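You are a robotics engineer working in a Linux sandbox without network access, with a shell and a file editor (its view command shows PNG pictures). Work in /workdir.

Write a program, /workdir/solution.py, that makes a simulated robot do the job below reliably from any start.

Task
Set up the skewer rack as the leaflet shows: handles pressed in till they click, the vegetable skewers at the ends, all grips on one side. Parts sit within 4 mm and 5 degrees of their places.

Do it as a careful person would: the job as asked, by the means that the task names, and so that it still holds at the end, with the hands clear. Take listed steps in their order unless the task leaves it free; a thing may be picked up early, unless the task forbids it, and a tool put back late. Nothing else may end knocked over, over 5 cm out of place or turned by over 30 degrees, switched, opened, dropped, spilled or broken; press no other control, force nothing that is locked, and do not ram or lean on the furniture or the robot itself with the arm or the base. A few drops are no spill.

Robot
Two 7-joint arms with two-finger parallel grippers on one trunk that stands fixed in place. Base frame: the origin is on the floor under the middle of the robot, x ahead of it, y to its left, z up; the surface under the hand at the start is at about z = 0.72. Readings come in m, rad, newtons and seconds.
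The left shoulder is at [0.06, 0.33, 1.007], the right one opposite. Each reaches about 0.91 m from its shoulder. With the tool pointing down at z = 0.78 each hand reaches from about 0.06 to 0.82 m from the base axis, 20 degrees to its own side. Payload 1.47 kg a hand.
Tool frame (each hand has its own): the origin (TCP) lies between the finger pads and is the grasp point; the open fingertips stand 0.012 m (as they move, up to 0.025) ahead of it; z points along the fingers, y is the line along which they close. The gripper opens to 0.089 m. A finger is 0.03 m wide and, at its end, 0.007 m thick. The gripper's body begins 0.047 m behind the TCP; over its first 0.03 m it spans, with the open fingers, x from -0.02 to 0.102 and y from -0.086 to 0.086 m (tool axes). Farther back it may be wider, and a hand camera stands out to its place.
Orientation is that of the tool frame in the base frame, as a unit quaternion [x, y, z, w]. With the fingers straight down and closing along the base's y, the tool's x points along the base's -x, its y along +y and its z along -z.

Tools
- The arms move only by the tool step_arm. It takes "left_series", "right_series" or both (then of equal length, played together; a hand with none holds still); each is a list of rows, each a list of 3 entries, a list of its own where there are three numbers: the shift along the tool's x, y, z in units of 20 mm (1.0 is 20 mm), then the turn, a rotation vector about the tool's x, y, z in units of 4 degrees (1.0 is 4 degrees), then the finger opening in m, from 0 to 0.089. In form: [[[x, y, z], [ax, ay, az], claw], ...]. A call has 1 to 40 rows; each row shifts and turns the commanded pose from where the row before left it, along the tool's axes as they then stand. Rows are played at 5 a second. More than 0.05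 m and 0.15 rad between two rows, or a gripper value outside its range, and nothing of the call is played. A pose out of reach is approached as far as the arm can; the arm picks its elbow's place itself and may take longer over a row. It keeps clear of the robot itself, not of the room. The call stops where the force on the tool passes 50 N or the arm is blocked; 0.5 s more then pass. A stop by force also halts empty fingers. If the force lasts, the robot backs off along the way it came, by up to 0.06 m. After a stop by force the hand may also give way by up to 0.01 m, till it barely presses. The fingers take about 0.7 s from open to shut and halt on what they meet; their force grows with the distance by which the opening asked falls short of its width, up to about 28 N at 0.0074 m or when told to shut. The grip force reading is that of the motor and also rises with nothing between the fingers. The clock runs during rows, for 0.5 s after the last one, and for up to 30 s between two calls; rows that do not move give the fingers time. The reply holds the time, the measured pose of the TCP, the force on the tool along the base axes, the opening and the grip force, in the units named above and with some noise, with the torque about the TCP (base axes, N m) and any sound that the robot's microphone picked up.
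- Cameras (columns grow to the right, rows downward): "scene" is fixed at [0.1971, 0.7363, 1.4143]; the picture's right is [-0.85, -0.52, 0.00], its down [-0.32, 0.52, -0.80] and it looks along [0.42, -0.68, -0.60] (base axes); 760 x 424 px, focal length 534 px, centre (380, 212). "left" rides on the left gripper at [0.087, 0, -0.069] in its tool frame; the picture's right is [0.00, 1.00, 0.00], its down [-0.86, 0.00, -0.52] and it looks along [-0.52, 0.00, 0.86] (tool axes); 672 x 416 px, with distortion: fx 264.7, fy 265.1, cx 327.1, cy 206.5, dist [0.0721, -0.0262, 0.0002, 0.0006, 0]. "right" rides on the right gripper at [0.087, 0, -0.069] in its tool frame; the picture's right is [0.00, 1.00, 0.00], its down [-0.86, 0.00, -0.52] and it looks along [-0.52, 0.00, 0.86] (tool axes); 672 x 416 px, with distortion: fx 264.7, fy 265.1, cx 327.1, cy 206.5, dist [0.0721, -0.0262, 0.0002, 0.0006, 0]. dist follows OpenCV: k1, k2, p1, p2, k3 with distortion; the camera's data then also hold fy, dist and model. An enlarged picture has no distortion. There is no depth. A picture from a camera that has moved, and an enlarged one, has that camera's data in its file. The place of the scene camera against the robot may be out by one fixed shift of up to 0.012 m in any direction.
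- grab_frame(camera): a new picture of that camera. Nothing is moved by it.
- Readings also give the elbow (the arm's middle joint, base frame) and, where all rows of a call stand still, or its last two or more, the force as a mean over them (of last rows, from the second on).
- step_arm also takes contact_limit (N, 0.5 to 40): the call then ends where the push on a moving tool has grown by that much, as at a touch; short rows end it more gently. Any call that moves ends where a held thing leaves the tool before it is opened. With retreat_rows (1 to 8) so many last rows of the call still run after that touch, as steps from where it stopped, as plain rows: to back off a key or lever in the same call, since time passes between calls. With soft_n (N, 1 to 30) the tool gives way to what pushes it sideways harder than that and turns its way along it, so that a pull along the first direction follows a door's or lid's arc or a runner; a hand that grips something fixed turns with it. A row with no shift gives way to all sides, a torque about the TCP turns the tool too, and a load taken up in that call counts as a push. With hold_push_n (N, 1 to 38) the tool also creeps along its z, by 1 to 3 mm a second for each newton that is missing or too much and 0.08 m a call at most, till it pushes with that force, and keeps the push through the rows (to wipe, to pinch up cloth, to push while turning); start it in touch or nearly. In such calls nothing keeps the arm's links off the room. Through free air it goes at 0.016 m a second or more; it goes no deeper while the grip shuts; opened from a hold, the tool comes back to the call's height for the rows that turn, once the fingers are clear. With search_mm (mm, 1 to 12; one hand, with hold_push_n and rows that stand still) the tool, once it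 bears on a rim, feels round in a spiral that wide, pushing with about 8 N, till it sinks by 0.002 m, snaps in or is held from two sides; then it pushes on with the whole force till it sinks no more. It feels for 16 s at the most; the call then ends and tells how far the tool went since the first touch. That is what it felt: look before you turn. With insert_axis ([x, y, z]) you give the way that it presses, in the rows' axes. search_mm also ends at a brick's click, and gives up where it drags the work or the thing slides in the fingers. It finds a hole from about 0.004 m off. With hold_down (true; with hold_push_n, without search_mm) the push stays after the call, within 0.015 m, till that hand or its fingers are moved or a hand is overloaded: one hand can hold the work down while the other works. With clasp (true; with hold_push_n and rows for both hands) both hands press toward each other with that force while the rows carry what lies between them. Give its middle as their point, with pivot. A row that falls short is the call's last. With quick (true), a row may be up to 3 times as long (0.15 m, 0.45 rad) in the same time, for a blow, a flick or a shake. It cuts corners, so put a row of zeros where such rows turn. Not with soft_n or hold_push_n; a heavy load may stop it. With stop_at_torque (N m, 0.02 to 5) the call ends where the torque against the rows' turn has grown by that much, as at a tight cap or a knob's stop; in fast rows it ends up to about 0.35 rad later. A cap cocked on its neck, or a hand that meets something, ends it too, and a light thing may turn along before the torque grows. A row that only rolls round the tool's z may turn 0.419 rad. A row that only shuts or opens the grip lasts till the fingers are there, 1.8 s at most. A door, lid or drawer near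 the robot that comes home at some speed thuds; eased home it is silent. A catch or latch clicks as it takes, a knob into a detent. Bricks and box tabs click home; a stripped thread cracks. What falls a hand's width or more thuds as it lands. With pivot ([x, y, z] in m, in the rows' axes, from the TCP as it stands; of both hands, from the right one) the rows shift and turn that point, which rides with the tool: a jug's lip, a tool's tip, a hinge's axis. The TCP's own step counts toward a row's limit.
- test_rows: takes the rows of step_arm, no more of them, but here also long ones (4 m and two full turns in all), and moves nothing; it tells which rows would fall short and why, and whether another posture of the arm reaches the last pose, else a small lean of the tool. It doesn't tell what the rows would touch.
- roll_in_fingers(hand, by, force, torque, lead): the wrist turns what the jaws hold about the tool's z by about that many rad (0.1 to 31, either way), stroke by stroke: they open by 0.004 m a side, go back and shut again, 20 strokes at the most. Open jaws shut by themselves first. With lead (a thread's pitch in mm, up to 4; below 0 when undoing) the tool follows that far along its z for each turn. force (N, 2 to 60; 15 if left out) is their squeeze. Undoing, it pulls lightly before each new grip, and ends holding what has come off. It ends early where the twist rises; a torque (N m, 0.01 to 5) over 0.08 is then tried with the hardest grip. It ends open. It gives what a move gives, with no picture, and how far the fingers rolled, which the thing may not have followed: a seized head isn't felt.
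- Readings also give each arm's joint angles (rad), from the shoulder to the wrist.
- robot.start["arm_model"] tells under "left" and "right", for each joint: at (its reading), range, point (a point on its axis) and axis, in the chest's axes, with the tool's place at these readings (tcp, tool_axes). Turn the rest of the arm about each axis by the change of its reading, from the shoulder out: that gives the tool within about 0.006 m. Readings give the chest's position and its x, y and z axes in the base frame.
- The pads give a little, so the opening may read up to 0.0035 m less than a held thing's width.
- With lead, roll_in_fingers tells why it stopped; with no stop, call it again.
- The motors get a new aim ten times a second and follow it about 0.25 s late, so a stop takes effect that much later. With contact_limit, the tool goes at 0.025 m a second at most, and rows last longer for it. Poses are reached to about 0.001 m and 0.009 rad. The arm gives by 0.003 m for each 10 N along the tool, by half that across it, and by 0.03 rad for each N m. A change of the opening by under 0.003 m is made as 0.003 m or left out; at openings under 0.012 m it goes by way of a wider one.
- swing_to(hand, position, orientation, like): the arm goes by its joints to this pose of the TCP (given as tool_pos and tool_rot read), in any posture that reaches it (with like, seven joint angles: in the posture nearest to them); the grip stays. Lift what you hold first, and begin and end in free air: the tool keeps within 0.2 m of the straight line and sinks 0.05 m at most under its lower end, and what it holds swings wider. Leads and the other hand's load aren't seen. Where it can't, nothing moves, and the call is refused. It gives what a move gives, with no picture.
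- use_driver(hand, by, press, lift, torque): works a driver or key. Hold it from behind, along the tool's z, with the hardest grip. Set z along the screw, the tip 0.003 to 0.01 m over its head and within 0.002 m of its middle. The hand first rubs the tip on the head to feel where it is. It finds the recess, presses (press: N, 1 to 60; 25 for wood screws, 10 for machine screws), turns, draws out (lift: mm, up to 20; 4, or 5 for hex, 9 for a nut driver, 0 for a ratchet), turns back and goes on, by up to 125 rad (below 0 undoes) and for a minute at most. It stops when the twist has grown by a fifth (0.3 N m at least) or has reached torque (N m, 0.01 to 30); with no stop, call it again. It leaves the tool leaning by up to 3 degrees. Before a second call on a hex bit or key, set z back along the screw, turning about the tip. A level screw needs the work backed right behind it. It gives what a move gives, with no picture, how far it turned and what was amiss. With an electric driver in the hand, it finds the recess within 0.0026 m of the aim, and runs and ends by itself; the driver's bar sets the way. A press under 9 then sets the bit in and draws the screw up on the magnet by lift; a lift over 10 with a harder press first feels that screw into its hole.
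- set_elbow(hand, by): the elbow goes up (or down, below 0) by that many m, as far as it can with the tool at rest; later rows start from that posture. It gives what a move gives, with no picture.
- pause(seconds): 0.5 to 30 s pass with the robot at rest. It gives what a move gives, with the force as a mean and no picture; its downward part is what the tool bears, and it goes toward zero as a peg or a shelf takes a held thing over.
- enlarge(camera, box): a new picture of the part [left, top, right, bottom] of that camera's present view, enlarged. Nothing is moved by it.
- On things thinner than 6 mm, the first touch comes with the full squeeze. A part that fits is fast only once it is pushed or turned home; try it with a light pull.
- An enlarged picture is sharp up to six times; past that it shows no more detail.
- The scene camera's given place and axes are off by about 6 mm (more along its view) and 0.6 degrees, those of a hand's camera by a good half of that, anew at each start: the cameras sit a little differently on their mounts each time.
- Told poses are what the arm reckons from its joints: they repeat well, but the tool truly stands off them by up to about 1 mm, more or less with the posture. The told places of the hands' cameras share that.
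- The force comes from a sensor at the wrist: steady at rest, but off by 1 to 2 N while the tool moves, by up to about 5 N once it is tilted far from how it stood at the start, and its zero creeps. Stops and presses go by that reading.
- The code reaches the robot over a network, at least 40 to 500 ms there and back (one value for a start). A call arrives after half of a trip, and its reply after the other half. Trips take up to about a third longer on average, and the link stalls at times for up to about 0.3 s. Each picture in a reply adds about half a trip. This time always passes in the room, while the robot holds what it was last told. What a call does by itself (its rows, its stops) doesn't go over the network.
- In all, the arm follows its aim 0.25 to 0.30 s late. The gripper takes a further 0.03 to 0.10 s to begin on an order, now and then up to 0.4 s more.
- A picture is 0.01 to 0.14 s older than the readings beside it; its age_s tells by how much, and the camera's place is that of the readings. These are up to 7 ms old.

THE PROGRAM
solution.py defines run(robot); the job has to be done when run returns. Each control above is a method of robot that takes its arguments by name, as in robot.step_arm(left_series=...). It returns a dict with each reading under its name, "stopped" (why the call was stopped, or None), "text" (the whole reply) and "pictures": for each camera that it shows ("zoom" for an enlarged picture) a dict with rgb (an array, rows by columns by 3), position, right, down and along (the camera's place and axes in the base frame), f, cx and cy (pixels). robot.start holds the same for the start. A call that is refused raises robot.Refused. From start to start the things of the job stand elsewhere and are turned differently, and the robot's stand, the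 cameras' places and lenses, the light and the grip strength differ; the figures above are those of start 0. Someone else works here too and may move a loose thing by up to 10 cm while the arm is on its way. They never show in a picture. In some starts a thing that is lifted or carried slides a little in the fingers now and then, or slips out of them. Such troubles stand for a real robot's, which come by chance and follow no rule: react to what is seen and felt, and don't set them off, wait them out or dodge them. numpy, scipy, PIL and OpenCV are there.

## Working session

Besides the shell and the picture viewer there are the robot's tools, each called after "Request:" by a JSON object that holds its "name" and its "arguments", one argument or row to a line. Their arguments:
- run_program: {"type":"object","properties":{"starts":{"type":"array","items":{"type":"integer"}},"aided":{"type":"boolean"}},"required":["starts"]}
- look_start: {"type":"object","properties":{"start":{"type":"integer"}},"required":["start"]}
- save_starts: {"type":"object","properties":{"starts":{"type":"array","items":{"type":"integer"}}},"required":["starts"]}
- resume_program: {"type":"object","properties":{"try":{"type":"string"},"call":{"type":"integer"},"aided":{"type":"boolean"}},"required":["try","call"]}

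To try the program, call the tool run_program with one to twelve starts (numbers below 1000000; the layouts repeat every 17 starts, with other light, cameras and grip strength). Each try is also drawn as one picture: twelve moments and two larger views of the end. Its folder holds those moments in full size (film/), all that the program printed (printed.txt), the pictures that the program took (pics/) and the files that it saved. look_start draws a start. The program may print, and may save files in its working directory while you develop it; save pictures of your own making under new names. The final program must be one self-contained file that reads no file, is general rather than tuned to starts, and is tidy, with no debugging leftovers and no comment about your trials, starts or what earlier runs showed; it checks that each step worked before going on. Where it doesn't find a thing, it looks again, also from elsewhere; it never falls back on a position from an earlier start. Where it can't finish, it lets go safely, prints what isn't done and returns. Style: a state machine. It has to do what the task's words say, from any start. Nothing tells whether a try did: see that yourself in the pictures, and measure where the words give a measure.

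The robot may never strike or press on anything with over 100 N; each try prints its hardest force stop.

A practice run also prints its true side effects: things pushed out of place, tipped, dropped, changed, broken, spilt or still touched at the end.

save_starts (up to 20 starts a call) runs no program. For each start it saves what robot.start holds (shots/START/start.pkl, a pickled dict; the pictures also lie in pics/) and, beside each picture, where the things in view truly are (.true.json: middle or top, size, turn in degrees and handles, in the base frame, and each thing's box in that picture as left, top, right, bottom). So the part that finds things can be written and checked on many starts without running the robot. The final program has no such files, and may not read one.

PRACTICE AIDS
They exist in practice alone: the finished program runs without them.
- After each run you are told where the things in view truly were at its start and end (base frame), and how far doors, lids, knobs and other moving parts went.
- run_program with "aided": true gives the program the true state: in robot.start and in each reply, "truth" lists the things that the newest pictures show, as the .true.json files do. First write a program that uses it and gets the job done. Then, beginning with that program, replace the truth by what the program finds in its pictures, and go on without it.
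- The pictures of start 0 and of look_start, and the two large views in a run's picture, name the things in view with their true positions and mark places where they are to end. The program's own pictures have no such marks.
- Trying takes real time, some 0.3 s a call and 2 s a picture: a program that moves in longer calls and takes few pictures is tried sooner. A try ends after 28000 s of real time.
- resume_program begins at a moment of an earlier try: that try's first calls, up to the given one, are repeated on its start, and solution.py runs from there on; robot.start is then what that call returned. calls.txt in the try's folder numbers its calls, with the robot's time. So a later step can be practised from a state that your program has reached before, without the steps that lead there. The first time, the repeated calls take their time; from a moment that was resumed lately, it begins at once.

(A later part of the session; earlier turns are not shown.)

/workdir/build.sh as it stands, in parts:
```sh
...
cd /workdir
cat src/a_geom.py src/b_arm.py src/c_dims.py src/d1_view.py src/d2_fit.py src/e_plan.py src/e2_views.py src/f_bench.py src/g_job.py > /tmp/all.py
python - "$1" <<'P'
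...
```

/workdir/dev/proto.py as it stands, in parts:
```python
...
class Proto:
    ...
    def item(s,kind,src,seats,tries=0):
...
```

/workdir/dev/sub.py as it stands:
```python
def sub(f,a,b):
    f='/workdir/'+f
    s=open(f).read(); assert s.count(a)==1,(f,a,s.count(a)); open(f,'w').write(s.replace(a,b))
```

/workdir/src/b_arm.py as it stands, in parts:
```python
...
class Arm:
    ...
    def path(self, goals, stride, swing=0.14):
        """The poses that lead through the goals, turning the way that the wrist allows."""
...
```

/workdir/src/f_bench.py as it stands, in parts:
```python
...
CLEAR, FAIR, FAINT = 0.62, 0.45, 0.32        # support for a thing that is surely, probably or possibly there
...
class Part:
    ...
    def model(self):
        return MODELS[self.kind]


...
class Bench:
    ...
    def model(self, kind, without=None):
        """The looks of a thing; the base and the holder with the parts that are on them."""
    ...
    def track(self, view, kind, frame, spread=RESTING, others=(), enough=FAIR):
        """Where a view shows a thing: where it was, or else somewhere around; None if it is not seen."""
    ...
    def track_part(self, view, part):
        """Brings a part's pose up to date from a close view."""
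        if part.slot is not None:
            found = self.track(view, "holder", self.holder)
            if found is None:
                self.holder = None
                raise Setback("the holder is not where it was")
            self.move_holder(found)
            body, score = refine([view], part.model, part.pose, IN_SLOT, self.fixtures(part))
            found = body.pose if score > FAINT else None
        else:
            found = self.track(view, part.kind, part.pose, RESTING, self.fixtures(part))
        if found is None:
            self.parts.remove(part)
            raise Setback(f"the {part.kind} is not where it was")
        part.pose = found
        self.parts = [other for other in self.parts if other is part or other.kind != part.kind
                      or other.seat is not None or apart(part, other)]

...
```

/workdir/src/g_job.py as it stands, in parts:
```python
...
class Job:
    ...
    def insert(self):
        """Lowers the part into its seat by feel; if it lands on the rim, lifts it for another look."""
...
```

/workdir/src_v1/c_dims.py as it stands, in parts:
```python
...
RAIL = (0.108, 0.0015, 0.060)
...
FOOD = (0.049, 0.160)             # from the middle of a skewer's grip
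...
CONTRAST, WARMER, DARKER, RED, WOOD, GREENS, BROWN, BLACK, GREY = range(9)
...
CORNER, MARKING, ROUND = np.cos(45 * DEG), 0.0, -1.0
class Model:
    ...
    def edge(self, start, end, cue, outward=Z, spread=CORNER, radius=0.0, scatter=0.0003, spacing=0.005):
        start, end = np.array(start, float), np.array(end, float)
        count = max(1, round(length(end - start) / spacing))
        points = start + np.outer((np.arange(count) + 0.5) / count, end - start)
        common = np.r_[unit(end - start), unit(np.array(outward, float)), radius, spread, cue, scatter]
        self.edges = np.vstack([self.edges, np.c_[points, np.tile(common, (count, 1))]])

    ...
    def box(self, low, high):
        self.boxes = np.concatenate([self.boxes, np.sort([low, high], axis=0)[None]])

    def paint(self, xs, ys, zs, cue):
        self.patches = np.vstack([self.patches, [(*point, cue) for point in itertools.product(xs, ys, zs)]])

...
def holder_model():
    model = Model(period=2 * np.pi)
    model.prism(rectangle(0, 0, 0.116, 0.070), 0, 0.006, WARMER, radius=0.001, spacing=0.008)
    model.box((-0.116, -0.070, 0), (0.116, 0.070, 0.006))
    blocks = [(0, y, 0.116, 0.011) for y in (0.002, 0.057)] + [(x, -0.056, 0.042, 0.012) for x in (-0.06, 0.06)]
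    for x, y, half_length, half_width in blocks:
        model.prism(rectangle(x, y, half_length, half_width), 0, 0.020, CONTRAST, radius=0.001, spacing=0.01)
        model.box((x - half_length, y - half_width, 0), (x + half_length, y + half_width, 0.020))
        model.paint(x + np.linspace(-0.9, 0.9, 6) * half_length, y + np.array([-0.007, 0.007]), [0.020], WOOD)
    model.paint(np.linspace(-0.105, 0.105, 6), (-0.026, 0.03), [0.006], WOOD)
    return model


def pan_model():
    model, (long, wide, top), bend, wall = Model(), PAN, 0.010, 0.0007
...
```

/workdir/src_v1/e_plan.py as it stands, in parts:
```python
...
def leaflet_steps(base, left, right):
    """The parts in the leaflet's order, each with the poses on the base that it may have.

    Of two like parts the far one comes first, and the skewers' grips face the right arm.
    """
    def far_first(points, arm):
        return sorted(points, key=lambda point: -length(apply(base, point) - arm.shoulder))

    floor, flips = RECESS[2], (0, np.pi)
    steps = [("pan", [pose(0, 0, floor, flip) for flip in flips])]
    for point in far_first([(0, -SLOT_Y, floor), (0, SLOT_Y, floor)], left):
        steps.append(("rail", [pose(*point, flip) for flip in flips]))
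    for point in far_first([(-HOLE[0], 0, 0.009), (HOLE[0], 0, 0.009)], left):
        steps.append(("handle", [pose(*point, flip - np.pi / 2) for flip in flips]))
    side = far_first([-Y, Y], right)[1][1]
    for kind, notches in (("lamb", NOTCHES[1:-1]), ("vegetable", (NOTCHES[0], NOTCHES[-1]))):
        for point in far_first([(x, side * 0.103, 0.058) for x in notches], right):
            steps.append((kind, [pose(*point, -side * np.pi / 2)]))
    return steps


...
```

```bash
cd /workdir && ls runs/002_start0 runs/002_start0/pics runs/003_start10/pics | head -70; cat runs/002_start0/calls.txt | cut -c1-200 | head -40; ls pics | head
```

```text
runs/002_start0:
calls.txt
film
film.png
pics
printed.txt
solution.py

runs/002_start0/pics:
000_left.json
000_left.png
000_right.json
000_right.png
000_scene.json
000_scene.png
002_left.json
002_left.png
003_zoom.json
003_zoom.png
004_zoom.json
004_zoom.png
005_zoom.json
005_zoom.png
006_zoom.json
006_zoom.png
007_zoom.json
007_zoom.png
008_zoom.json
008_zoom.png
009_zoom.json
009_zoom.png
010_zoom.json
010_zoom.png
011_zoom.json
011_zoom.png
013_left.json
013_left.png
016_left.json
016_left.png
018_right.json
018_right.png

runs/003_start10/pics:
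000_left.json
000_left.png
000_right.json
000_right.png
000_scene.json
000_scene.png
005_zoom.json
005_zoom.png
008_zoom.json
008_zoom.png
012_zoom.json
012_zoom.png
013_zoom.json
013_zoom.png
014_zoom.json
014_zoom.png
015_zoom.json
015_zoom.png
016_zoom.json
016_zoom.png
020_zoom.json
020_zoom.png
024_zoom.json
024_zoom.png
027_zoom.json
027_zoom.png
028_zoom.json
1 1.6 s step_arm
2 1.7 s grab_frame
3 1.8 s enlarge
4 1.9 s enlarge
5 2.0 s enlarge
6 2.1 s enlarge
7 2.2 s enlarge
8 2.3 s enlarge
9 2.4 s enlarge
10 2.5 s enlarge
11 2.6 s enlarge
12 4.8 s step_arm
13 4.9 s grab_frame
14 8.0 s step_arm
15 8.1 s grab_frame
16 10.0 s step_arm
17 10.1 s grab_frame
```

```bash
cd /workdir && python - <<'E'
from PIL import Image
import glob
fs=['runs/002_start0/pics/002_left.png']+sorted(glob.glob('runs/002_start0/pics/*zoom.png'))[:8]
M=Image.new('RGB',(672*3,416*3))
for i,f in enumerate(fs): M.paste(Image.open(f).convert('RGB').resize((672,416)),(i%3*672,i//3*416))
M.save('v/a.png')
E
```

```text
(no output)
```

View /workdir/v/a.png

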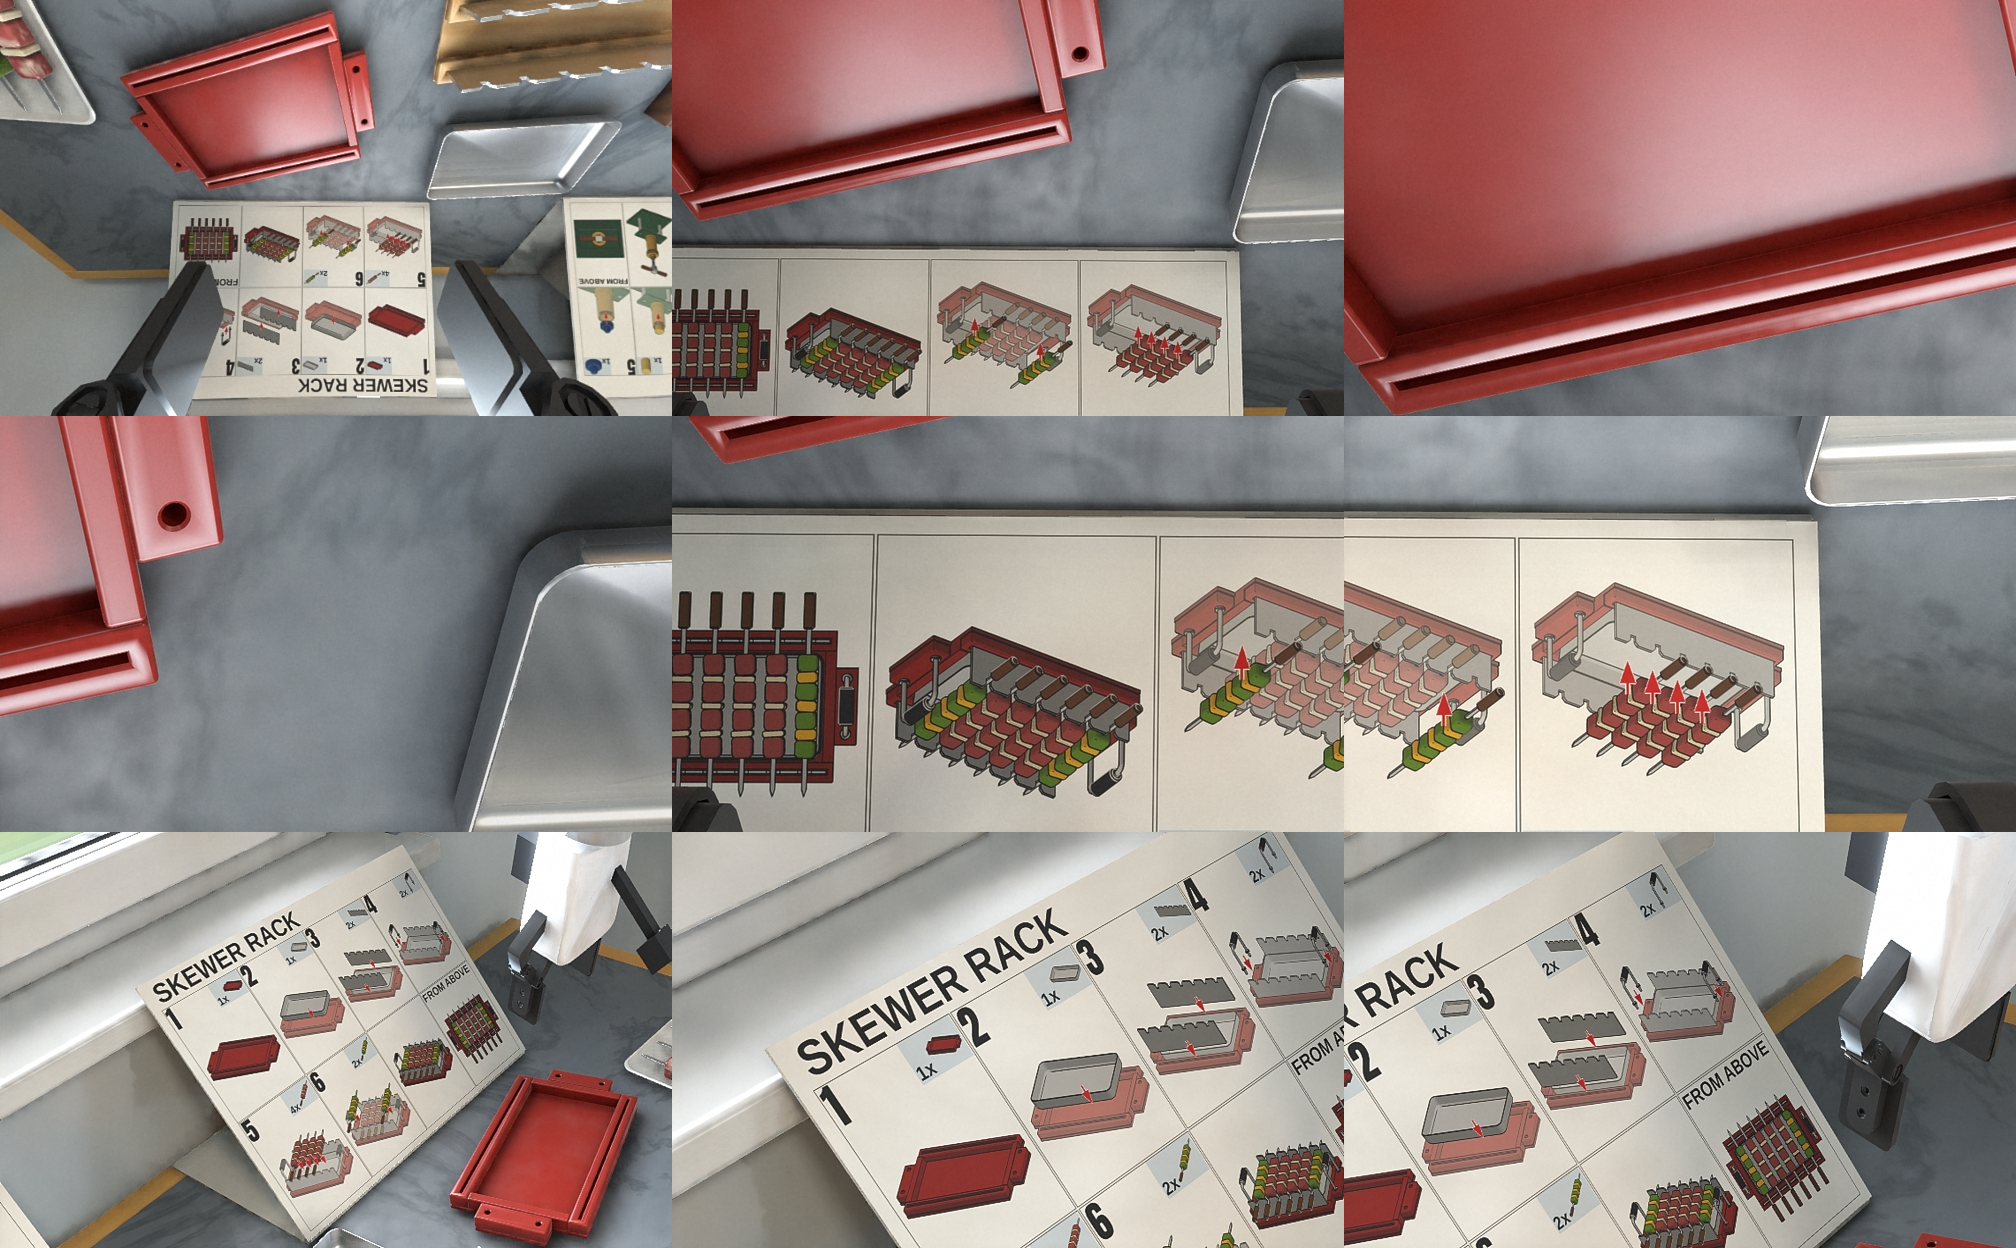

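```bash
cd /workdir && python - <<'E'
from PIL import Image, ImageDraw
im=Image.open('runs/002_start0/pics/006_zoom.png').convert('RGB'); print(im.size)
c=im.crop((40,165,200,395)).resize((160*5,230*5),Image.BICUBIC); d=ImageDraw.Draw(c)
for y in range(170,395,10): d.line([(0,(y-165)*5),(25,(y-165)*5)],fill='blue'); d.text((27,(y-165)*5-5),str(y),fill='blue')
c.save('v/a.png')
import numpy as np
a=np.array(im).astype(float).sum(2)
for name,x0,x1 in (('skewer',105,102),('between',121,118)):
    ys=np.arange(168,390); p=np.array([a[y,int(round(x0+(x1-x0)*(y-175)/205))] for y in ys])
    print(name,[(round(ys[i]+0.5*(p[i-1]-p[i+1])/(p[i-1]-2*p[i]+p[i+1]),1).item(),int(p[i])) for i in range(1,len(p)-1) if p[i]<p[i-1] and p[i]<=p[i+1] and max(p[max(0,i-3):i+4])-p[i]>25])
E
```

```text
(672, 416)
skewer [(172.2, 485), (177.1, 83), (211.6, 81), (215.0, 334), (234.7, 360), (238.2, 106), (259.0, 70), (262.9, 384), (266.1, 75), (286.2, 88), (289.4, 406), (293.1, 95), (313.8, 97), (317.2, 408), (320.9, 116), (325.3, 204), (342.0, 90), (344.5, 161), (363.4, 199), (371.2, 147), (372.6, 142), (382.2, 485)]
between [(211.6, 493), (215.2, 84), (222.1, 86), (226.8, 92), (234.2, 102), (237.6, 84), (241.0, 120), (244.4, 309), (334.9, 310), (338.8, 114), (342.3, 78), (346.0, 104), (353.5, 96), (358.1, 88), (365.5, 123), (369.5, 498)]
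```

View /workdir/v/a.png

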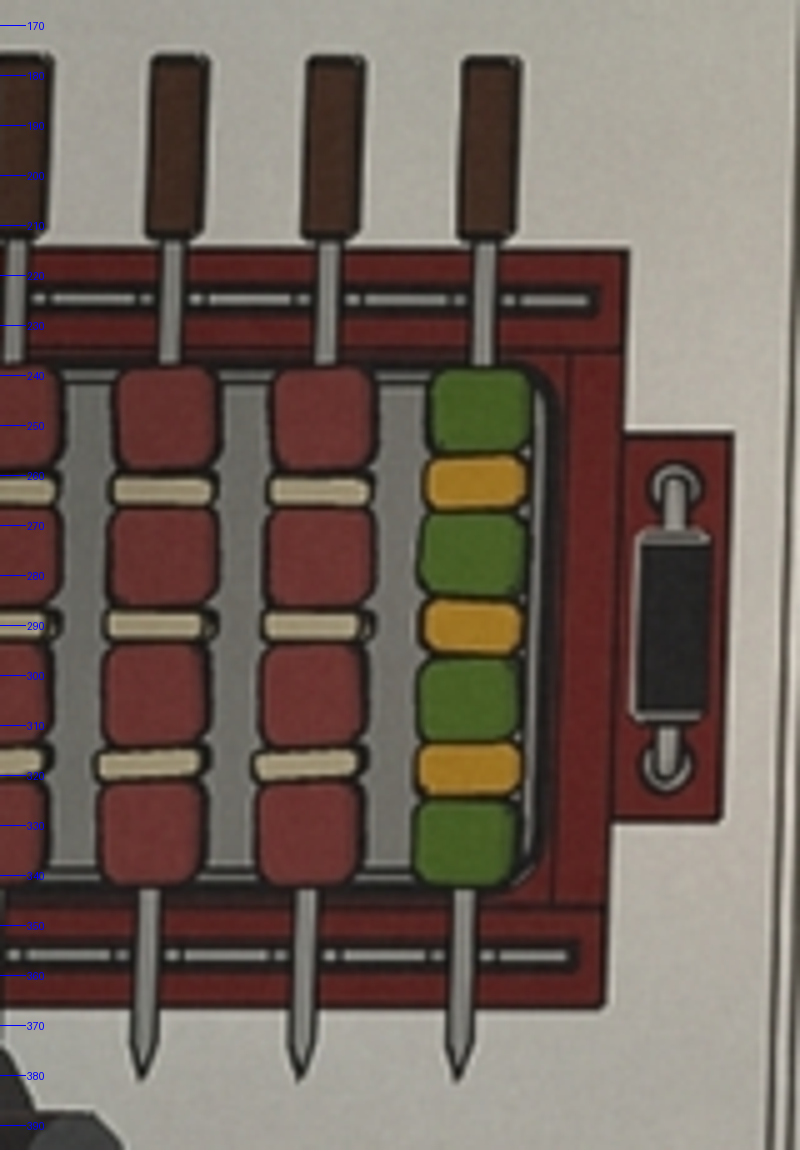

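```bash
cd /workdir && cat dev/sub.py && python - <<'E'
import sys; sys.path.insert(0,'dev')
from sub import sub
sub('src/e_plan.py','(x, side * 0.103, 0.058)','(x, side * np.mean(FOOD), 0.058)')
sub('src/c_dims.py','0, 0.006, WARMER, radius=0.001, spacing=0.008)\n    model.box((-0.116','0, 0.006, CONTRAST, radius=0.001, spacing=0.008)\n    model.box((-0.116')
sub('src/c_dims.py','''    model.paint(np.linspace(-0.105, 0.105, 6), (-0.026, 0.03), [0.006], WOOD)
''','''    model.paint(np.linspace(-0.105, 0.105, 6), (-0.026, 0.03), [0.006], WOOD)
    for y, side in itertools.product((0.002, 0.057), (-1, 1)):
        start, end = ((x, y + side * 0.002, 0.020) for x in (-RAIL[0], RAIL[0]))
        model.edge(start, end, DARKER, side * Y, MARKING, spacing=0.008)
''')
sub('src/f_bench.py','found = self.track(view, "holder", self.holder)','found = self.track(view, "holder", self.holder, enough=FAINT)')
E
./build.sh dev
```

```text
def sub(f,a,b):
    f='/workdir/'+f
    s=open(f).read(); assert s.count(a)==1,(f,a,s.count(a)); open(f,'w').write(s.replace(a,b))
1584 lines
```

Request:
{"name": "run_program", "arguments": {
  "starts": [52,53,54,55,57,58,59,60,61,62,64,65],
  "aided": true
}}

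```text
start 52: the program ran to its end; ended at 582 s after 339 calls; force stops 0; side effects: none; picture: runs/016_start52/film.png
truly, at the start (base frame, m): skewer rack base middle [0.502, -0.018, 0.731], turned -155.0 degrees; drip pan middle [0.856, 0.258, 0.733], turned 6.0 degrees; notched rail middle [0.499, 0.264, 0.756], turned -86.0 degrees; notched rail middle [0.554, 0.268, 0.756], turned -86.0 degrees; vegetable skewer middle [0.556, -0.285, 0.737], turned -81.0 degrees; lamb skewer middle [0.55, -0.244, 0.737], turned -83.0 degrees; lamb skewer middle [0.561, -0.326, 0.737], turned -82.0 degrees; lamb skewer middle [0.577, -0.447, 0.737], turned -83.0 degrees; lamb skewer middle [0.566, -0.367, 0.737], turned -81.0 degrees; vegetable skewer middle [0.572, -0.407, 0.737], turned -82.0 degrees; rack handle middle [0.437, 0.321, 0.765], turned 4.0 degrees; rack handle middle [0.445, 0.201, 0.765], turned 4.0 degrees; rail holder middle [0.497, 0.264, 0.73], turned -86.0 degrees; skewer platter middle [0.567, -0.346, 0.725], turned -82.0 degrees; press lid middle [0.55, 0.46, 0.737], turned -90.0 degrees
truly, at the end (base frame, m): skewer rack base middle [0.502, -0.018, 0.731], turned -155.0 degrees; drip pan middle [0.502, -0.017, 0.741], turned 25.0 degrees; notched rail middle [0.533, -0.082, 0.758], turned -155.0 degrees; notched rail middle [0.472, 0.048, 0.758], turned -155.0 degrees; vegetable skewer middle [0.586, 0.007, 0.778], turned 25.0 degrees; lamb skewer middle [0.555, -0.006, 0.778], turned 25.0 degrees; lamb skewer middle [0.524, -0.021, 0.778], turned 25.0 degrees; lamb skewer middle [0.462, -0.05, 0.778], turned 25.0 degrees; lamb skewer middle [0.493, -0.036, 0.778], turned 25.0 degrees; vegetable skewer middle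 [0.432, -0.065, 0.778], turned 25.0 degrees; rack handle middle [0.386, -0.071, 0.767], turned 24.0 degrees; rack handle middle [0.619, 0.036, 0.767], turned 25.0 degrees; skewer platter middle [0.567, -0.346, 0.725], turned -82.0 degrees; rail holder middle [0.497, 0.264, 0.73], turned -86.0 degrees; press spindle middle [0.66, 0.47, 0.772], turned -90.0 degrees; press lid middle [0.55, 0.46, 0.737], turned -90.0 degrees

start 53: the program ran to its end; ended at 706 s after 363 calls; force stops 0; side effects: none; picture: runs/016_start53/film.png
truly, at the start (base frame, m): skewer rack base middle [0.555, 0.016, 0.731], turned 149.0 degrees; drip pan middle [0.683, 0.325, 0.733], turned -80.0 degrees; notched rail middle [0.48, 0.301, 0.756], turned -91.0 degrees; notched rail middle [0.535, 0.3, 0.756], turned -91.0 degrees; vegetable skewer middle [0.647, -0.254, 0.737], turned -87.0 degrees; lamb skewer middle [0.646, -0.213, 0.737], turned -89.0 degrees; lamb skewer middle [0.649, -0.295, 0.737], turned -87.0 degrees; lamb skewer middle [0.654, -0.418, 0.737], turned -88.0 degrees; lamb skewer middle [0.65, -0.336, 0.737], turned -87.0 degrees; vegetable skewer middle [0.652, -0.377, 0.737], turned -88.0 degrees; rack handle middle [0.423, 0.362, 0.765], turned -1.0 degrees; rack handle middle [0.42, 0.243, 0.765], turned -1.0 degrees; skewer platter middle [0.653, -0.315, 0.725], turned -88.0 degrees; rail holder middle [0.478, 0.301, 0.73], turned -91.0 degrees
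truly, at the end (base frame, m): skewer rack base middle [0.555, 0.016, 0.731], turned 149.0 degrees; drip pan middle [0.555, 0.015, 0.741], turned -31.0 degrees; notched rail middle [0.591, 0.077, 0.758], turned -31.0 degrees; notched rail middle [0.519, -0.043, 0.758], turned 149.0 degrees; vegetable skewer middle [0.621, -0.038, 0.778], turned -30.0 degrees; lamb skewer middle [0.592, -0.021, 0.778], turned -31.0 degrees; lamb skewer middle [0.534, 0.014, 0.778], turned 149.0 degrees; lamb skewer middle [0.504, 0.031, 0.778], turned -30.0 degrees; lamb skewer middle [0.562, -0.004, 0.778], turned -31.0 degrees; vegetable skewer middle [0.475, 0.05, 0.778], turned -30.0 degrees; rack handle middle [0.445, 0.081, 0.767], turned -31.0 degrees; rack handle middle [0.665, -0.049, 0.767], turned -31.0 degrees; rail holder middle [0.477, 0.301, 0.73], turned -91.0 degrees; skewer platter middle [0.653, -0.315, 0.725], turned -88.0 degrees; press lid middle [0.55, 0.51, 0.737], turned -90.0 degrees; spindle holder middle [0.66, 0.52, 0.738], turned -90.0 degrees

start 54: the program ran to its end; ended at 818 s after 530 calls; force stops 0; side effects: none; picture: runs/016_start54/film.png
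truly, at the start (base frame, m): skewer rack base middle [0.588, 0.036, 0.731], turned 157.0 degrees; drip pan middle [0.697, 0.304, 0.733], turned -92.0 degrees; notched rail middle [0.527, 0.315, 0.756], turned -101.0 degrees; notched rail middle [0.581, 0.304, 0.756], turned -101.0 degrees; vegetable skewer middle [0.685, -0.248, 0.737], turned -91.0 degrees; lamb skewer middle [0.686, -0.207, 0.737], turned -93.0 degrees; lamb skewer middle [0.683, -0.289, 0.737], turned -91.0 degrees; lamb skewer middle [0.679, -0.412, 0.737], turned -92.0 degrees; lamb skewer middle [0.682, -0.33, 0.737], turned -91.0 degrees; vegetable skewer middle [0.681, -0.371, 0.737], turned -92.0 degrees; rack handle middle [0.482, 0.385, 0.765], turned -11.0 degrees; rack handle middle [0.459, 0.267, 0.765], turned -11.0 degrees; skewer platter middle [0.686, -0.309, 0.725], turned -92.0 degrees; rail holder middle [0.525, 0.315, 0.73], turned -101.0 degrees
truly, at the end (base frame, m): skewer rack base middle [0.588, 0.036, 0.731], turned 157.0 degrees; drip pan middle [0.589, 0.036, 0.741], turned 157.0 degrees; notched rail middle [0.617, 0.101, 0.758], turned 157.0 degrees; notched rail middle [0.561, -0.03, 0.758], turned 157.0 degrees; vegetable skewer middle [0.661, -0.009, 0.778], turned -23.0 degrees; lamb skewer middle [0.63, 0.004, 0.778], turned -23.0 degrees; lamb skewer middle [0.599, 0.018, 0.778], turned -24.0 degrees; lamb skewer middle [0.537, 0.043, 0.778], turned -23.0 degrees; lamb skewer middle [0.568, 0.031, 0.778], turned -23.0 degrees; vegetable skewer middle [0.505, 0.058, 0.778], turned -23.0 degrees; rack handle middle [0.471, 0.086, 0.767], turned -23.0 degrees; rack handle middle [0.706, -0.015, 0.767], turned -23.0 degrees; skewer platter middle [0.686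, -0.309, 0.725], turned -92.0 degrees; rail holder middle [0.524, 0.315, 0.73], turned -101.0 degrees; skewer rack leaflet middle [0.932, 0.145, 0.838], turned -90.0 degrees; press spindle middle [0.66, 0.52, 0.772], turned -90.0 degrees

start 55: the program ran to its end; ended at 591 s after 329 calls; force stops 0; side effects: none; picture: runs/016_start55/film.png
truly, at the start (base frame, m): skewer rack base middle [0.521, 0.028, 0.731], turned -165.0 degrees; drip pan middle [0.772, 0.437, 0.733], turned 0.0 degrees; notched rail middle [0.489, 0.335, 0.756], turned -112.0 degrees; notched rail middle [0.54, 0.314, 0.756], turned -112.0 degrees; vegetable skewer middle [0.627, -0.193, 0.737], turned -87.0 degrees; lamb skewer middle [0.625, -0.152, 0.737], turned -89.0 degrees; lamb skewer middle [0.628, -0.234, 0.737], turned -87.0 degrees; lamb skewer middle [0.634, -0.357, 0.737], turned -88.0 degrees; lamb skewer middle [0.63, -0.275, 0.737], turned -87.0 degrees; vegetable skewer middle [0.632, -0.316, 0.737], turned -88.0 degrees; rack handle middle [0.458, 0.412, 0.765], turned -22.0 degrees; rack handle middle [0.413, 0.301, 0.765], turned -22.0 degrees; skewer platter middle [0.632, -0.254, 0.725], turned -88.0 degrees; rail holder middle [0.487, 0.335, 0.73], turned -112.0 degrees
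truly, at the end (base frame, m): skewer rack base middle [0.521, 0.028, 0.731], turned -165.0 degrees; drip pan middle [0.523, 0.028, 0.741], turned 15.0 degrees; notched rail middle [0.503, 0.097, 0.758], turned -165.0 degrees; notched rail middle [0.54, -0.042, 0.758], turned -165.0 degrees; vegetable skewer middle [0.607, 0.038, 0.778], turned 14.0 degrees; lamb skewer middle [0.573, 0.029, 0.778], turned 15.0 degrees; lamb skewer middle [0.541, 0.021, 0.778], turned 15.0 degrees; lamb skewer middle [0.476, 0.003, 0.778], turned 14.0 degrees; lamb skewer middle [0.508, 0.011, 0.778], turned 15.0 degrees; vegetable skewer middle [0.442, -0.006, 0.778], turned 15.0 degrees; rack handle middle [0.398, -0.004, 0.767], turned -166.0 degrees; rack handle middle [0.645, 0.061, 0.767], turned 15.0 degrees; rail holder middle [0.487, 0.335, 0.73], turned -113.0 degrees; skewer platter middle [0.632, -0.254, 0.725], turned -88.0 degrees; press lid middle [0.55, 0.56, 0.737], turned -90.0 degrees; press spindle middle [0.66, 0.57, 0.772], turned -90.0 degrees

start 57: the program ran to its end; ended at 572 s after 371 calls; force stops 0; side effects: none; picture: runs/016_start57/film.png
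truly, at the start (base frame, m): skewer rack base middle [0.663, 0.044, 0.731], turned 162.0 degrees; drip pan middle [0.757, 0.35, 0.733], turned -119.0 degrees; notched rail middle [0.496, 0.32, 0.756], turned -54.0 degrees; notched rail middle [0.541, 0.352, 0.756], turned -54.0 degrees; vegetable skewer middle [0.66, -0.189, 0.737], turned -91.0 degrees; lamb skewer middle [0.662, -0.148, 0.737], turned -93.0 degrees; lamb skewer middle [0.658, -0.23, 0.737], turned -92.0 degrees; lamb skewer middle [0.653, -0.353, 0.737], turned -93.0 degrees; lamb skewer middle [0.657, -0.271, 0.737], turned -91.0 degrees; vegetable skewer middle [0.655, -0.312, 0.737], turned -92.0 degrees; rack handle middle [0.414, 0.335, 0.765], turned 36.0 degrees; rack handle middle [0.484, 0.238, 0.765], turned 36.0 degrees; rail holder middle [0.495, 0.319, 0.73], turned -54.0 degrees; skewer platter middle [0.661, -0.251, 0.725], turned -92.0 degrees
truly, at the end (base frame, m): skewer rack base middle [0.628, 0.052, 0.731], turned 163.0 degrees; drip pan middle [0.628, 0.054, 0.741], turned 162.0 degrees; notched rail middle [0.607, -0.015, 0.758], turned -17.0 degrees; notched rail middle [0.65, 0.122, 0.758], turned -17.0 degrees; vegetable skewer middle [0.707, 0.016, 0.778], turned -17.0 degrees; lamb skewer middle [0.674, 0.025, 0.778], turned -17.0 degrees; lamb skewer middle [0.641, 0.035, 0.778], turned -17.0 degrees; lamb skewer middle [0.577, 0.056, 0.778], turned -17.0 degrees; lamb skewer middle [0.609, 0.046, 0.778], turned -17.0 degrees; vegetable skewer middle [0.544, 0.066, 0.778], turned -17.0 degrees; rack handle middle [0.506, 0.091, 0.767], turned -17.0 degrees; rack handle middle [0.75, 0.014, 0.767], turned -17.0 degrees; rail holder middle [0.494, 0.319, 0.73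], turned -55.0 degrees; skewer platter middle [0.661, -0.251, 0.725], turned -92.0 degrees; press lid middle [0.6, 0.56, 0.737], turned -90.0 degrees; press spindle middle [0.71, 0.57, 0.772], turned -90.0 degrees

start 58: the program ran to its end; ended at 619 s after 332 calls; force stops 0; side effects: none; picture: runs/016_start58/film.png
truly, at the start (base frame, m): skewer rack base middle [0.601, 0.059, 0.731], turned 174.0 degrees; drip pan middle [0.844, 0.36, 0.733], turned -161.0 degrees; notched rail middle [0.626, 0.306, 0.756], turned -80.0 degrees; notched rail middle [0.68, 0.316, 0.756], turned -80.0 degrees; vegetable skewer middle [0.7, -0.162, 0.737], turned -81.0 degrees; lamb skewer middle [0.693, -0.121, 0.737], turned -83.0 degrees; lamb skewer middle [0.705, -0.203, 0.737], turned -81.0 degrees; lamb skewer middle [0.723, -0.324, 0.737], turned -82.0 degrees; lamb skewer middle [0.711, -0.243, 0.737], turned -81.0 degrees; vegetable skewer middle [0.717, -0.284, 0.737], turned -82.0 degrees; rack handle middle [0.559, 0.356, 0.765], turned 10.0 degrees; rack handle middle [0.579, 0.238, 0.765], turned 10.0 degrees; skewer platter middle [0.711, -0.223, 0.725], turned -82.0 degrees; rail holder middle [0.624, 0.306, 0.73], turned -80.0 degrees
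truly, at the end (base frame, m): skewer rack base middle [0.601, 0.059, 0.731], turned 174.0 degrees; drip pan middle [0.602, 0.061, 0.741], turned 174.0 degrees; notched rail middle [0.593, -0.013, 0.758], turned 174.0 degrees; notched rail middle [0.608, 0.13, 0.758], turned 174.0 degrees; vegetable skewer middle [0.684, 0.038, 0.778], turned -6.0 degrees; lamb skewer middle [0.649, 0.041, 0.778], turned -6.0 degrees; lamb skewer middle [0.617, 0.044, 0.778], turned -6.0 degrees; lamb skewer middle [0.549, 0.051, 0.778], turned -6.0 degrees; lamb skewer middle [0.582, 0.048, 0.778], turned -6.0 degrees; vegetable skewer middle [0.515, 0.055, 0.778], turned -6.0 degrees; rack handle middle [0.474, 0.073, 0.767], turned -6.0 degrees; rack handle middle [0.728, 0.046, 0.767], turned -6.0 degrees; rail holder middle [0.624, 0.306, 0.73], turned -80.0 degrees; press lid middle [0.65, 0.51, 0.737], turned -90.0 degrees; skewer platter middle [0.711, -0.223, 0.725], turned -82.0 degrees; press spindle middle [0.76, 0.52, 0.772], turned -90.0 degrees

start 59: the program ran to its end; ended at 571 s after 329 calls; force stops 0; side effects: none; picture: runs/016_start59/film.png
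truly, at the start (base frame, m): skewer rack base middle [0.585, 0.06, 0.731], turned 27.0 degrees; drip pan middle [0.715, 0.331, 0.733], turned -83.0 degrees; notched rail middle [0.536, 0.356, 0.756], turned -77.0 degrees; notched rail middle [0.59, 0.369, 0.756], turned -77.0 degrees; vegetable skewer middle [0.633, -0.169, 0.737], turned -92.0 degrees; lamb skewer middle [0.635, -0.128, 0.737], turned -94.0 degrees; lamb skewer middle [0.631, -0.21, 0.737], turned -93.0 degrees; lamb skewer middle [0.624, -0.333, 0.737], turned -94.0 degrees; lamb skewer middle [0.628, -0.251, 0.737], turned -92.0 degrees; vegetable skewer middle [0.626, -0.292, 0.737], turned -93.0 degrees; rack handle middle [0.466, 0.402, 0.765], turned 13.0 degrees; rack handle middle [0.493, 0.285, 0.765], turned 13.0 degrees; rail holder middle [0.534, 0.356, 0.73], turned -77.0 degrees; skewer platter middle [0.632, -0.23, 0.725], turned -93.0 degrees
truly, at the end (base frame, m): skewer rack base middle [0.585, 0.06, 0.731], turned 27.0 degrees; drip pan middle [0.584, 0.061, 0.741], turned -153.0 degrees; notched rail middle [0.617, -0.003, 0.758], turned -153.0 degrees; notched rail middle [0.552, 0.123, 0.758], turned -153.0 degrees; vegetable skewer middle [0.666, 0.086, 0.778], turned 28.0 degrees; lamb skewer middle [0.635, 0.071, 0.778], turned 27.0 degrees; lamb skewer middle [0.606, 0.056, 0.778], turned 28.0 degrees; lamb skewer middle [0.545, 0.025, 0.778], turned 28.0 degrees; lamb skewer middle [0.576, 0.041, 0.778], turned 27.0 degrees; vegetable skewer middle [0.516, 0.009, 0.778], turned 27.0 degrees; rack handle middle [0.471, 0.001, 0.767], turned 27.0 degrees; rack handle middle [0.698, 0.119, 0.767], turned 27.0 degrees; rail holder middle [0.534, 0.356, 0.73], turned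 -77.0 degrees; skewer platter middle [0.632, -0.23, 0.725], turned -93.0 degrees; press lid middle [0.55, 0.56, 0.737], turned -90.0 degrees; press spindle middle [0.66, 0.57, 0.772], turned -90.0 degrees

start 60: the program ran to its end; ended at 594 s after 352 calls; force stops 0; side effects: none; picture: runs/016_start60/film.png
truly, at the start (base frame, m): skewer rack base middle [0.67, -0.017, 0.731], turned 91.0 degrees; drip pan middle [0.874, 0.315, 0.733], turned -154.0 degrees; notched rail middle [0.549, 0.282, 0.756], turned -69.0 degrees; notched rail middle [0.6, 0.302, 0.756], turned -69.0 degrees; vegetable skewer middle [0.703, -0.309, 0.737], turned -90.0 degrees; lamb skewer middle [0.704, -0.267, 0.737], turned -92.0 degrees; lamb skewer middle [0.702, -0.349, 0.737], turned -91.0 degrees; lamb skewer middle [0.699, -0.472, 0.737], turned -92.0 degrees; lamb skewer middle [0.701, -0.391, 0.737], turned -90.0 degrees; vegetable skewer middle [0.7, -0.431, 0.737], turned -91.0 degrees; rack handle middle [0.473, 0.316, 0.765], turned 21.0 degrees; rack handle middle [0.517, 0.205, 0.765], turned 21.0 degrees; skewer platter middle [0.705, -0.37, 0.725], turned -91.0 degrees; rail holder middle [0.547, 0.281, 0.73], turned -69.0 degrees
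truly, at the end (base frame, m): skewer rack base middle [0.633, -0.006, 0.731], turned 91.0 degrees; drip pan middle [0.635, -0.006, 0.741], turned 91.0 degrees; notched rail middle [0.704, -0.005, 0.758], turned -89.0 degrees; notched rail middle [0.562, -0.008, 0.758], turned -89.0 degrees; vegetable skewer middle [0.618, 0.078, 0.778], turned -89.0 degrees; lamb skewer middle [0.62, 0.045, 0.778], turned -89.0 degrees; lamb skewer middle [0.619, 0.011, 0.778], turned -88.0 degrees; lamb skewer middle [0.621, -0.057, 0.778], turned -89.0 degrees; lamb skewer middle [0.62, -0.023, 0.778], turned -88.0 degrees; vegetable skewer middle [0.621, -0.091, 0.778], turned -89.0 degrees; rack handle middle [0.631, 0.122, 0.767], turned 91.0 degrees; rack handle middle [0.635, -0.134, 0.767], turned 91.0 degrees; rail holder middle [0.547, 0.281, 0.73], turned -68.0 degrees; press lid middle [0.6, 0.46, 0.737], turned -90.0 degrees; press spindle middle [0.71, 0.47, 0.772], turned -90.0 degrees; skewer platter middle [0.705, -0.37, 0.725], turned -91.0 degrees

start 61: the program ran to its end; ended at 553 s after 338 calls; force stops 0; side effects: none; picture: runs/016_start61/film.png
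truly, at the start (base frame, m): skewer rack base middle [0.524, 0.035, 0.731], turned 0.0 degrees; drip pan middle [0.801, 0.237, 0.733], turned -92.0 degrees; notched rail middle [0.595, 0.273, 0.756], turned -84.0 degrees; notched rail middle [0.65, 0.278, 0.756], turned -84.0 degrees; vegetable skewer middle [0.627, -0.172, 0.737], turned -91.0 degrees; lamb skewer middle [0.628, -0.13, 0.737], turned -93.0 degrees; lamb skewer middle [0.625, -0.213, 0.737], turned -91.0 degrees; lamb skewer middle [0.621, -0.335, 0.737], turned -92.0 degrees; lamb skewer middle [0.624, -0.254, 0.737], turned -91.0 degrees; vegetable skewer middle [0.623, -0.294, 0.737], turned -92.0 degrees; rack handle middle [0.531, 0.327, 0.765], turned 6.0 degrees; rack handle middle [0.543, 0.208, 0.765], turned 6.0 degrees; rail holder middle [0.593, 0.273, 0.73], turned -84.0 degrees; skewer platter middle [0.628, -0.233, 0.725], turned -92.0 degrees
truly, at the end (base frame, m): skewer rack base middle [0.524, 0.035, 0.731], turned 0.0 degrees; drip pan middle [0.524, 0.036, 0.741], turned -180.0 degrees; notched rail middle [0.523, -0.036, 0.758], turned 180.0 degrees; notched rail middle [0.524, 0.108, 0.758], turned 180.0 degrees; vegetable skewer middle [0.608, 0.024, 0.778], turned 0.0 degrees; lamb skewer middle [0.574, 0.023, 0.778], turned 0.0 degrees; lamb skewer middle [0.541, 0.023, 0.778], turned -1.0 degrees; lamb skewer middle [0.472, 0.023, 0.778], turned 0.0 degrees; lamb skewer middle [0.506, 0.022, 0.778], turned 0.0 degrees; vegetable skewer middle [0.438, 0.023, 0.778], turned 0.0 degrees; rack handle middle [0.396, 0.036, 0.767], turned 0.0 degrees; rack handle middle [0.652, 0.035, 0.767], turned 0.0 degrees; rail holder middle [0.593, 0.273, 0.73], turned -85.0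 degrees; skewer platter middle [0.628, -0.233, 0.725], turned -92.0 degrees; press lid middle [0.6, 0.51, 0.737], turned -90.0 degrees; press spindle middle [0.71, 0.52, 0.772], turned -90.0 degrees

start 62: the program ran to its end; ended at 599 s after 362 calls; force stops 0; side effects: none; picture: runs/016_start62/film.png
truly, at the start (base frame, m): skewer rack base middle [0.704, 0.076, 0.731], turned 170.0 degrees; drip pan middle [0.799, 0.349, 0.733], turned -54.0 degrees; notched rail middle [0.533, 0.346, 0.756], turned -108.0 degrees; notched rail middle [0.585, 0.329, 0.756], turned -108.0 degrees; vegetable skewer middle [0.658, -0.158, 0.737], turned -102.0 degrees; lamb skewer middle [0.667, -0.118, 0.737], turned -104.0 degrees; lamb skewer middle [0.649, -0.198, 0.737], turned -102.0 degrees; lamb skewer middle [0.622, -0.318, 0.737], turned -103.0 degrees; lamb skewer middle [0.64, -0.238, 0.737], turned -102.0 degrees; vegetable skewer middle [0.631, -0.278, 0.737], turned -103.0 degrees; rack handle middle [0.496, 0.421, 0.765], turned -18.0 degrees; rack handle middle [0.459, 0.307, 0.765], turned -18.0 degrees; rail holder middle [0.531, 0.346, 0.73], turned -108.0 degrees; skewer platter middle [0.647, -0.218, 0.725], turned -103.0 degrees
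truly, at the end (base frame, m): skewer rack base middle [0.667, 0.083, 0.731], turned 170.0 degrees; drip pan middle [0.668, 0.082, 0.741], turned -10.0 degrees; notched rail middle [0.679, 0.154, 0.758], turned 170.0 degrees; notched rail middle [0.655, 0.013, 0.758], turned 170.0 degrees; vegetable skewer middle [0.748, 0.056, 0.778], turned -10.0 degrees; lamb skewer middle [0.715, 0.061, 0.778], turned -10.0 degrees; lamb skewer middle [0.68, 0.068, 0.778], turned -10.0 degrees; lamb skewer middle [0.648, 0.072, 0.778], turned -10.0 degrees; lamb skewer middle [0.614, 0.077, 0.778], turned -10.0 degrees; vegetable skewer middle [0.581, 0.084, 0.778], turned -10.0 degrees; rack handle middle [0.541, 0.105, 0.767], turned -10.0 degrees; rack handle middle [0.793, 0.061, 0.767], turned -10.0 degrees; rail holder middle [0.531, 0.346, 0.73], turned -108.0 degrees; skewer platter middle [0.647, -0.218, 0.725], turned -103.0 degrees; press lid middle [0.65, 0.56, 0.737], turned -90.0 degrees; press spindle middle [0.76, 0.57, 0.772], turned -90.0 degrees

start 64: the program ran to its end; ended at 330 s after 166 calls; force stops 0; side effects: none; picture: runs/016_start64/film.png
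truly, at the start (base frame, m): skewer rack base middle [0.519, 0.074, 0.731], turned 41.0 degrees; drip pan middle [0.881, 0.415, 0.733], turned 16.0 degrees; notched rail middle [0.643, 0.392, 0.756], turned -98.0 degrees; notched rail middle [0.697, 0.384, 0.756], turned -98.0 degrees; vegetable skewer middle [0.684, -0.187, 0.737], turned -79.0 degrees; lamb skewer middle [0.676, -0.146, 0.737], turned -81.0 degrees; lamb skewer middle [0.691, -0.227, 0.737], turned -79.0 degrees; lamb skewer middle [0.713, -0.348, 0.737], turned -80.0 degrees; lamb skewer middle [0.698, -0.267, 0.737], turned -79.0 degrees; vegetable skewer middle [0.705, -0.308, 0.737], turned -80.0 degrees; rack handle middle [0.594, 0.46, 0.765], turned -8.0 degrees; rack handle middle [0.577, 0.341, 0.765], turned -8.0 degrees; skewer platter middle [0.698, -0.247, 0.725], turned -80.0 degrees; rail holder middle [0.641, 0.392, 0.73], turned -98.0 degrees
truly, at the end (base frame, m): skewer rack base middle [0.519, 0.074, 0.731], turned 41.0 degrees; drip pan middle [0.519, 0.074, 0.741], turned 41.0 degrees; notched rail middle [0.566, 0.02, 0.758], turned -139.0 degrees; notched rail middle [0.695, 0.384, 0.756], turned -98.0 degrees; vegetable skewer middle [0.684, -0.187, 0.737], turned -79.0 degrees; lamb skewer middle [0.676, -0.146, 0.737], turned -81.0 degrees; lamb skewer middle [0.691, -0.227, 0.737], turned -79.0 degrees; lamb skewer middle [0.713, -0.348, 0.737], turned -80.0 degrees; lamb skewer middle [0.698, -0.267, 0.737], turned -79.0 degrees; vegetable skewer middle [0.705, -0.308, 0.737], turned -80.0 degrees; rack handle middle [0.593, 0.459, 0.765], turned -8.0 degrees; rack handle middle [0.576, 0.34, 0.765], turned -8.0 degrees; rail holder middle [0.64, 0.392,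 0.73], turned -98.0 degrees; skewer platter middle [0.698, -0.247, 0.725], turned -80.0 degrees; press lid middle [0.6, 0.56, 0.737], turned -90.0 degrees; press spindle middle [0.71, 0.57, 0.772], turned -90.0 degrees

start 65: the program ran to its end; ended at 753 s after 354 calls; force stops 0; side effects: none; picture: runs/016_start65/film.png
truly, at the start (base frame, m): skewer rack base middle [0.653, 0.072, 0.731], turned 11.0 degrees; drip pan middle [0.883, 0.417, 0.733], turned 136.0 degrees; notched rail middle [0.482, 0.395, 0.756], turned -69.0 degrees; notched rail middle [0.533, 0.415, 0.756], turned -69.0 degrees; vegetable skewer middle [0.672, -0.139, 0.737], turned -86.0 degrees; lamb skewer middle [0.67, -0.098, 0.737], turned -88.0 degrees; lamb skewer middle [0.674, -0.18, 0.737], turned -87.0 degrees; lamb skewer middle [0.679, -0.302, 0.737], turned -88.0 degrees; lamb skewer middle [0.676, -0.221, 0.737], turned -86.0 degrees; vegetable skewer middle [0.677, -0.262, 0.737], turned -87.0 degrees; rack handle middle [0.406, 0.43, 0.765], turned 21.0 degrees; rack handle middle [0.45, 0.318, 0.765], turned 21.0 degrees; skewer platter middle [0.678, -0.2, 0.725], turned -87.0 degrees; rail holder middle [0.48, 0.394, 0.73], turned -69.0 degrees
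truly, at the end (base frame, m): skewer rack base middle [0.63, 0.076, 0.731], turned 10.0 degrees; drip pan middle [0.629, 0.075, 0.741], turned -170.0 degrees; notched rail middle [0.644, 0.006, 0.758], turned -170.0 degrees; notched rail middle [0.617, 0.147, 0.758], turned -170.0 degrees; vegetable skewer middle [0.717, 0.079, 0.778], turned 11.0 degrees; lamb skewer middle [0.683, 0.073, 0.778], turned 10.0 degrees; lamb skewer middle [0.65, 0.066, 0.778], turned 10.0 degrees; lamb skewer middle [0.582, 0.053, 0.778], turned 10.0 degrees; lamb skewer middle [0.616, 0.06, 0.778], turned 10.0 degrees; vegetable skewer middle [0.549, 0.047, 0.778], turned 10.0 degrees; rack handle middle [0.504, 0.052, 0.767], turned 10.0 degrees; rack handle middle [0.756, 0.099, 0.767], turned 11.0 degrees; rail holder middle [0.479, 0.394, 0.73], turned -69.0 degrees; skewer platter middle [0.678, -0.2, 0.725], turned -87.0 degrees; press lid middle [0.6, 0.61, 0.737], turned -90.0 degrees; press spindle middle [0.71, 0.62, 0.772], turned -90.0 degrees
```

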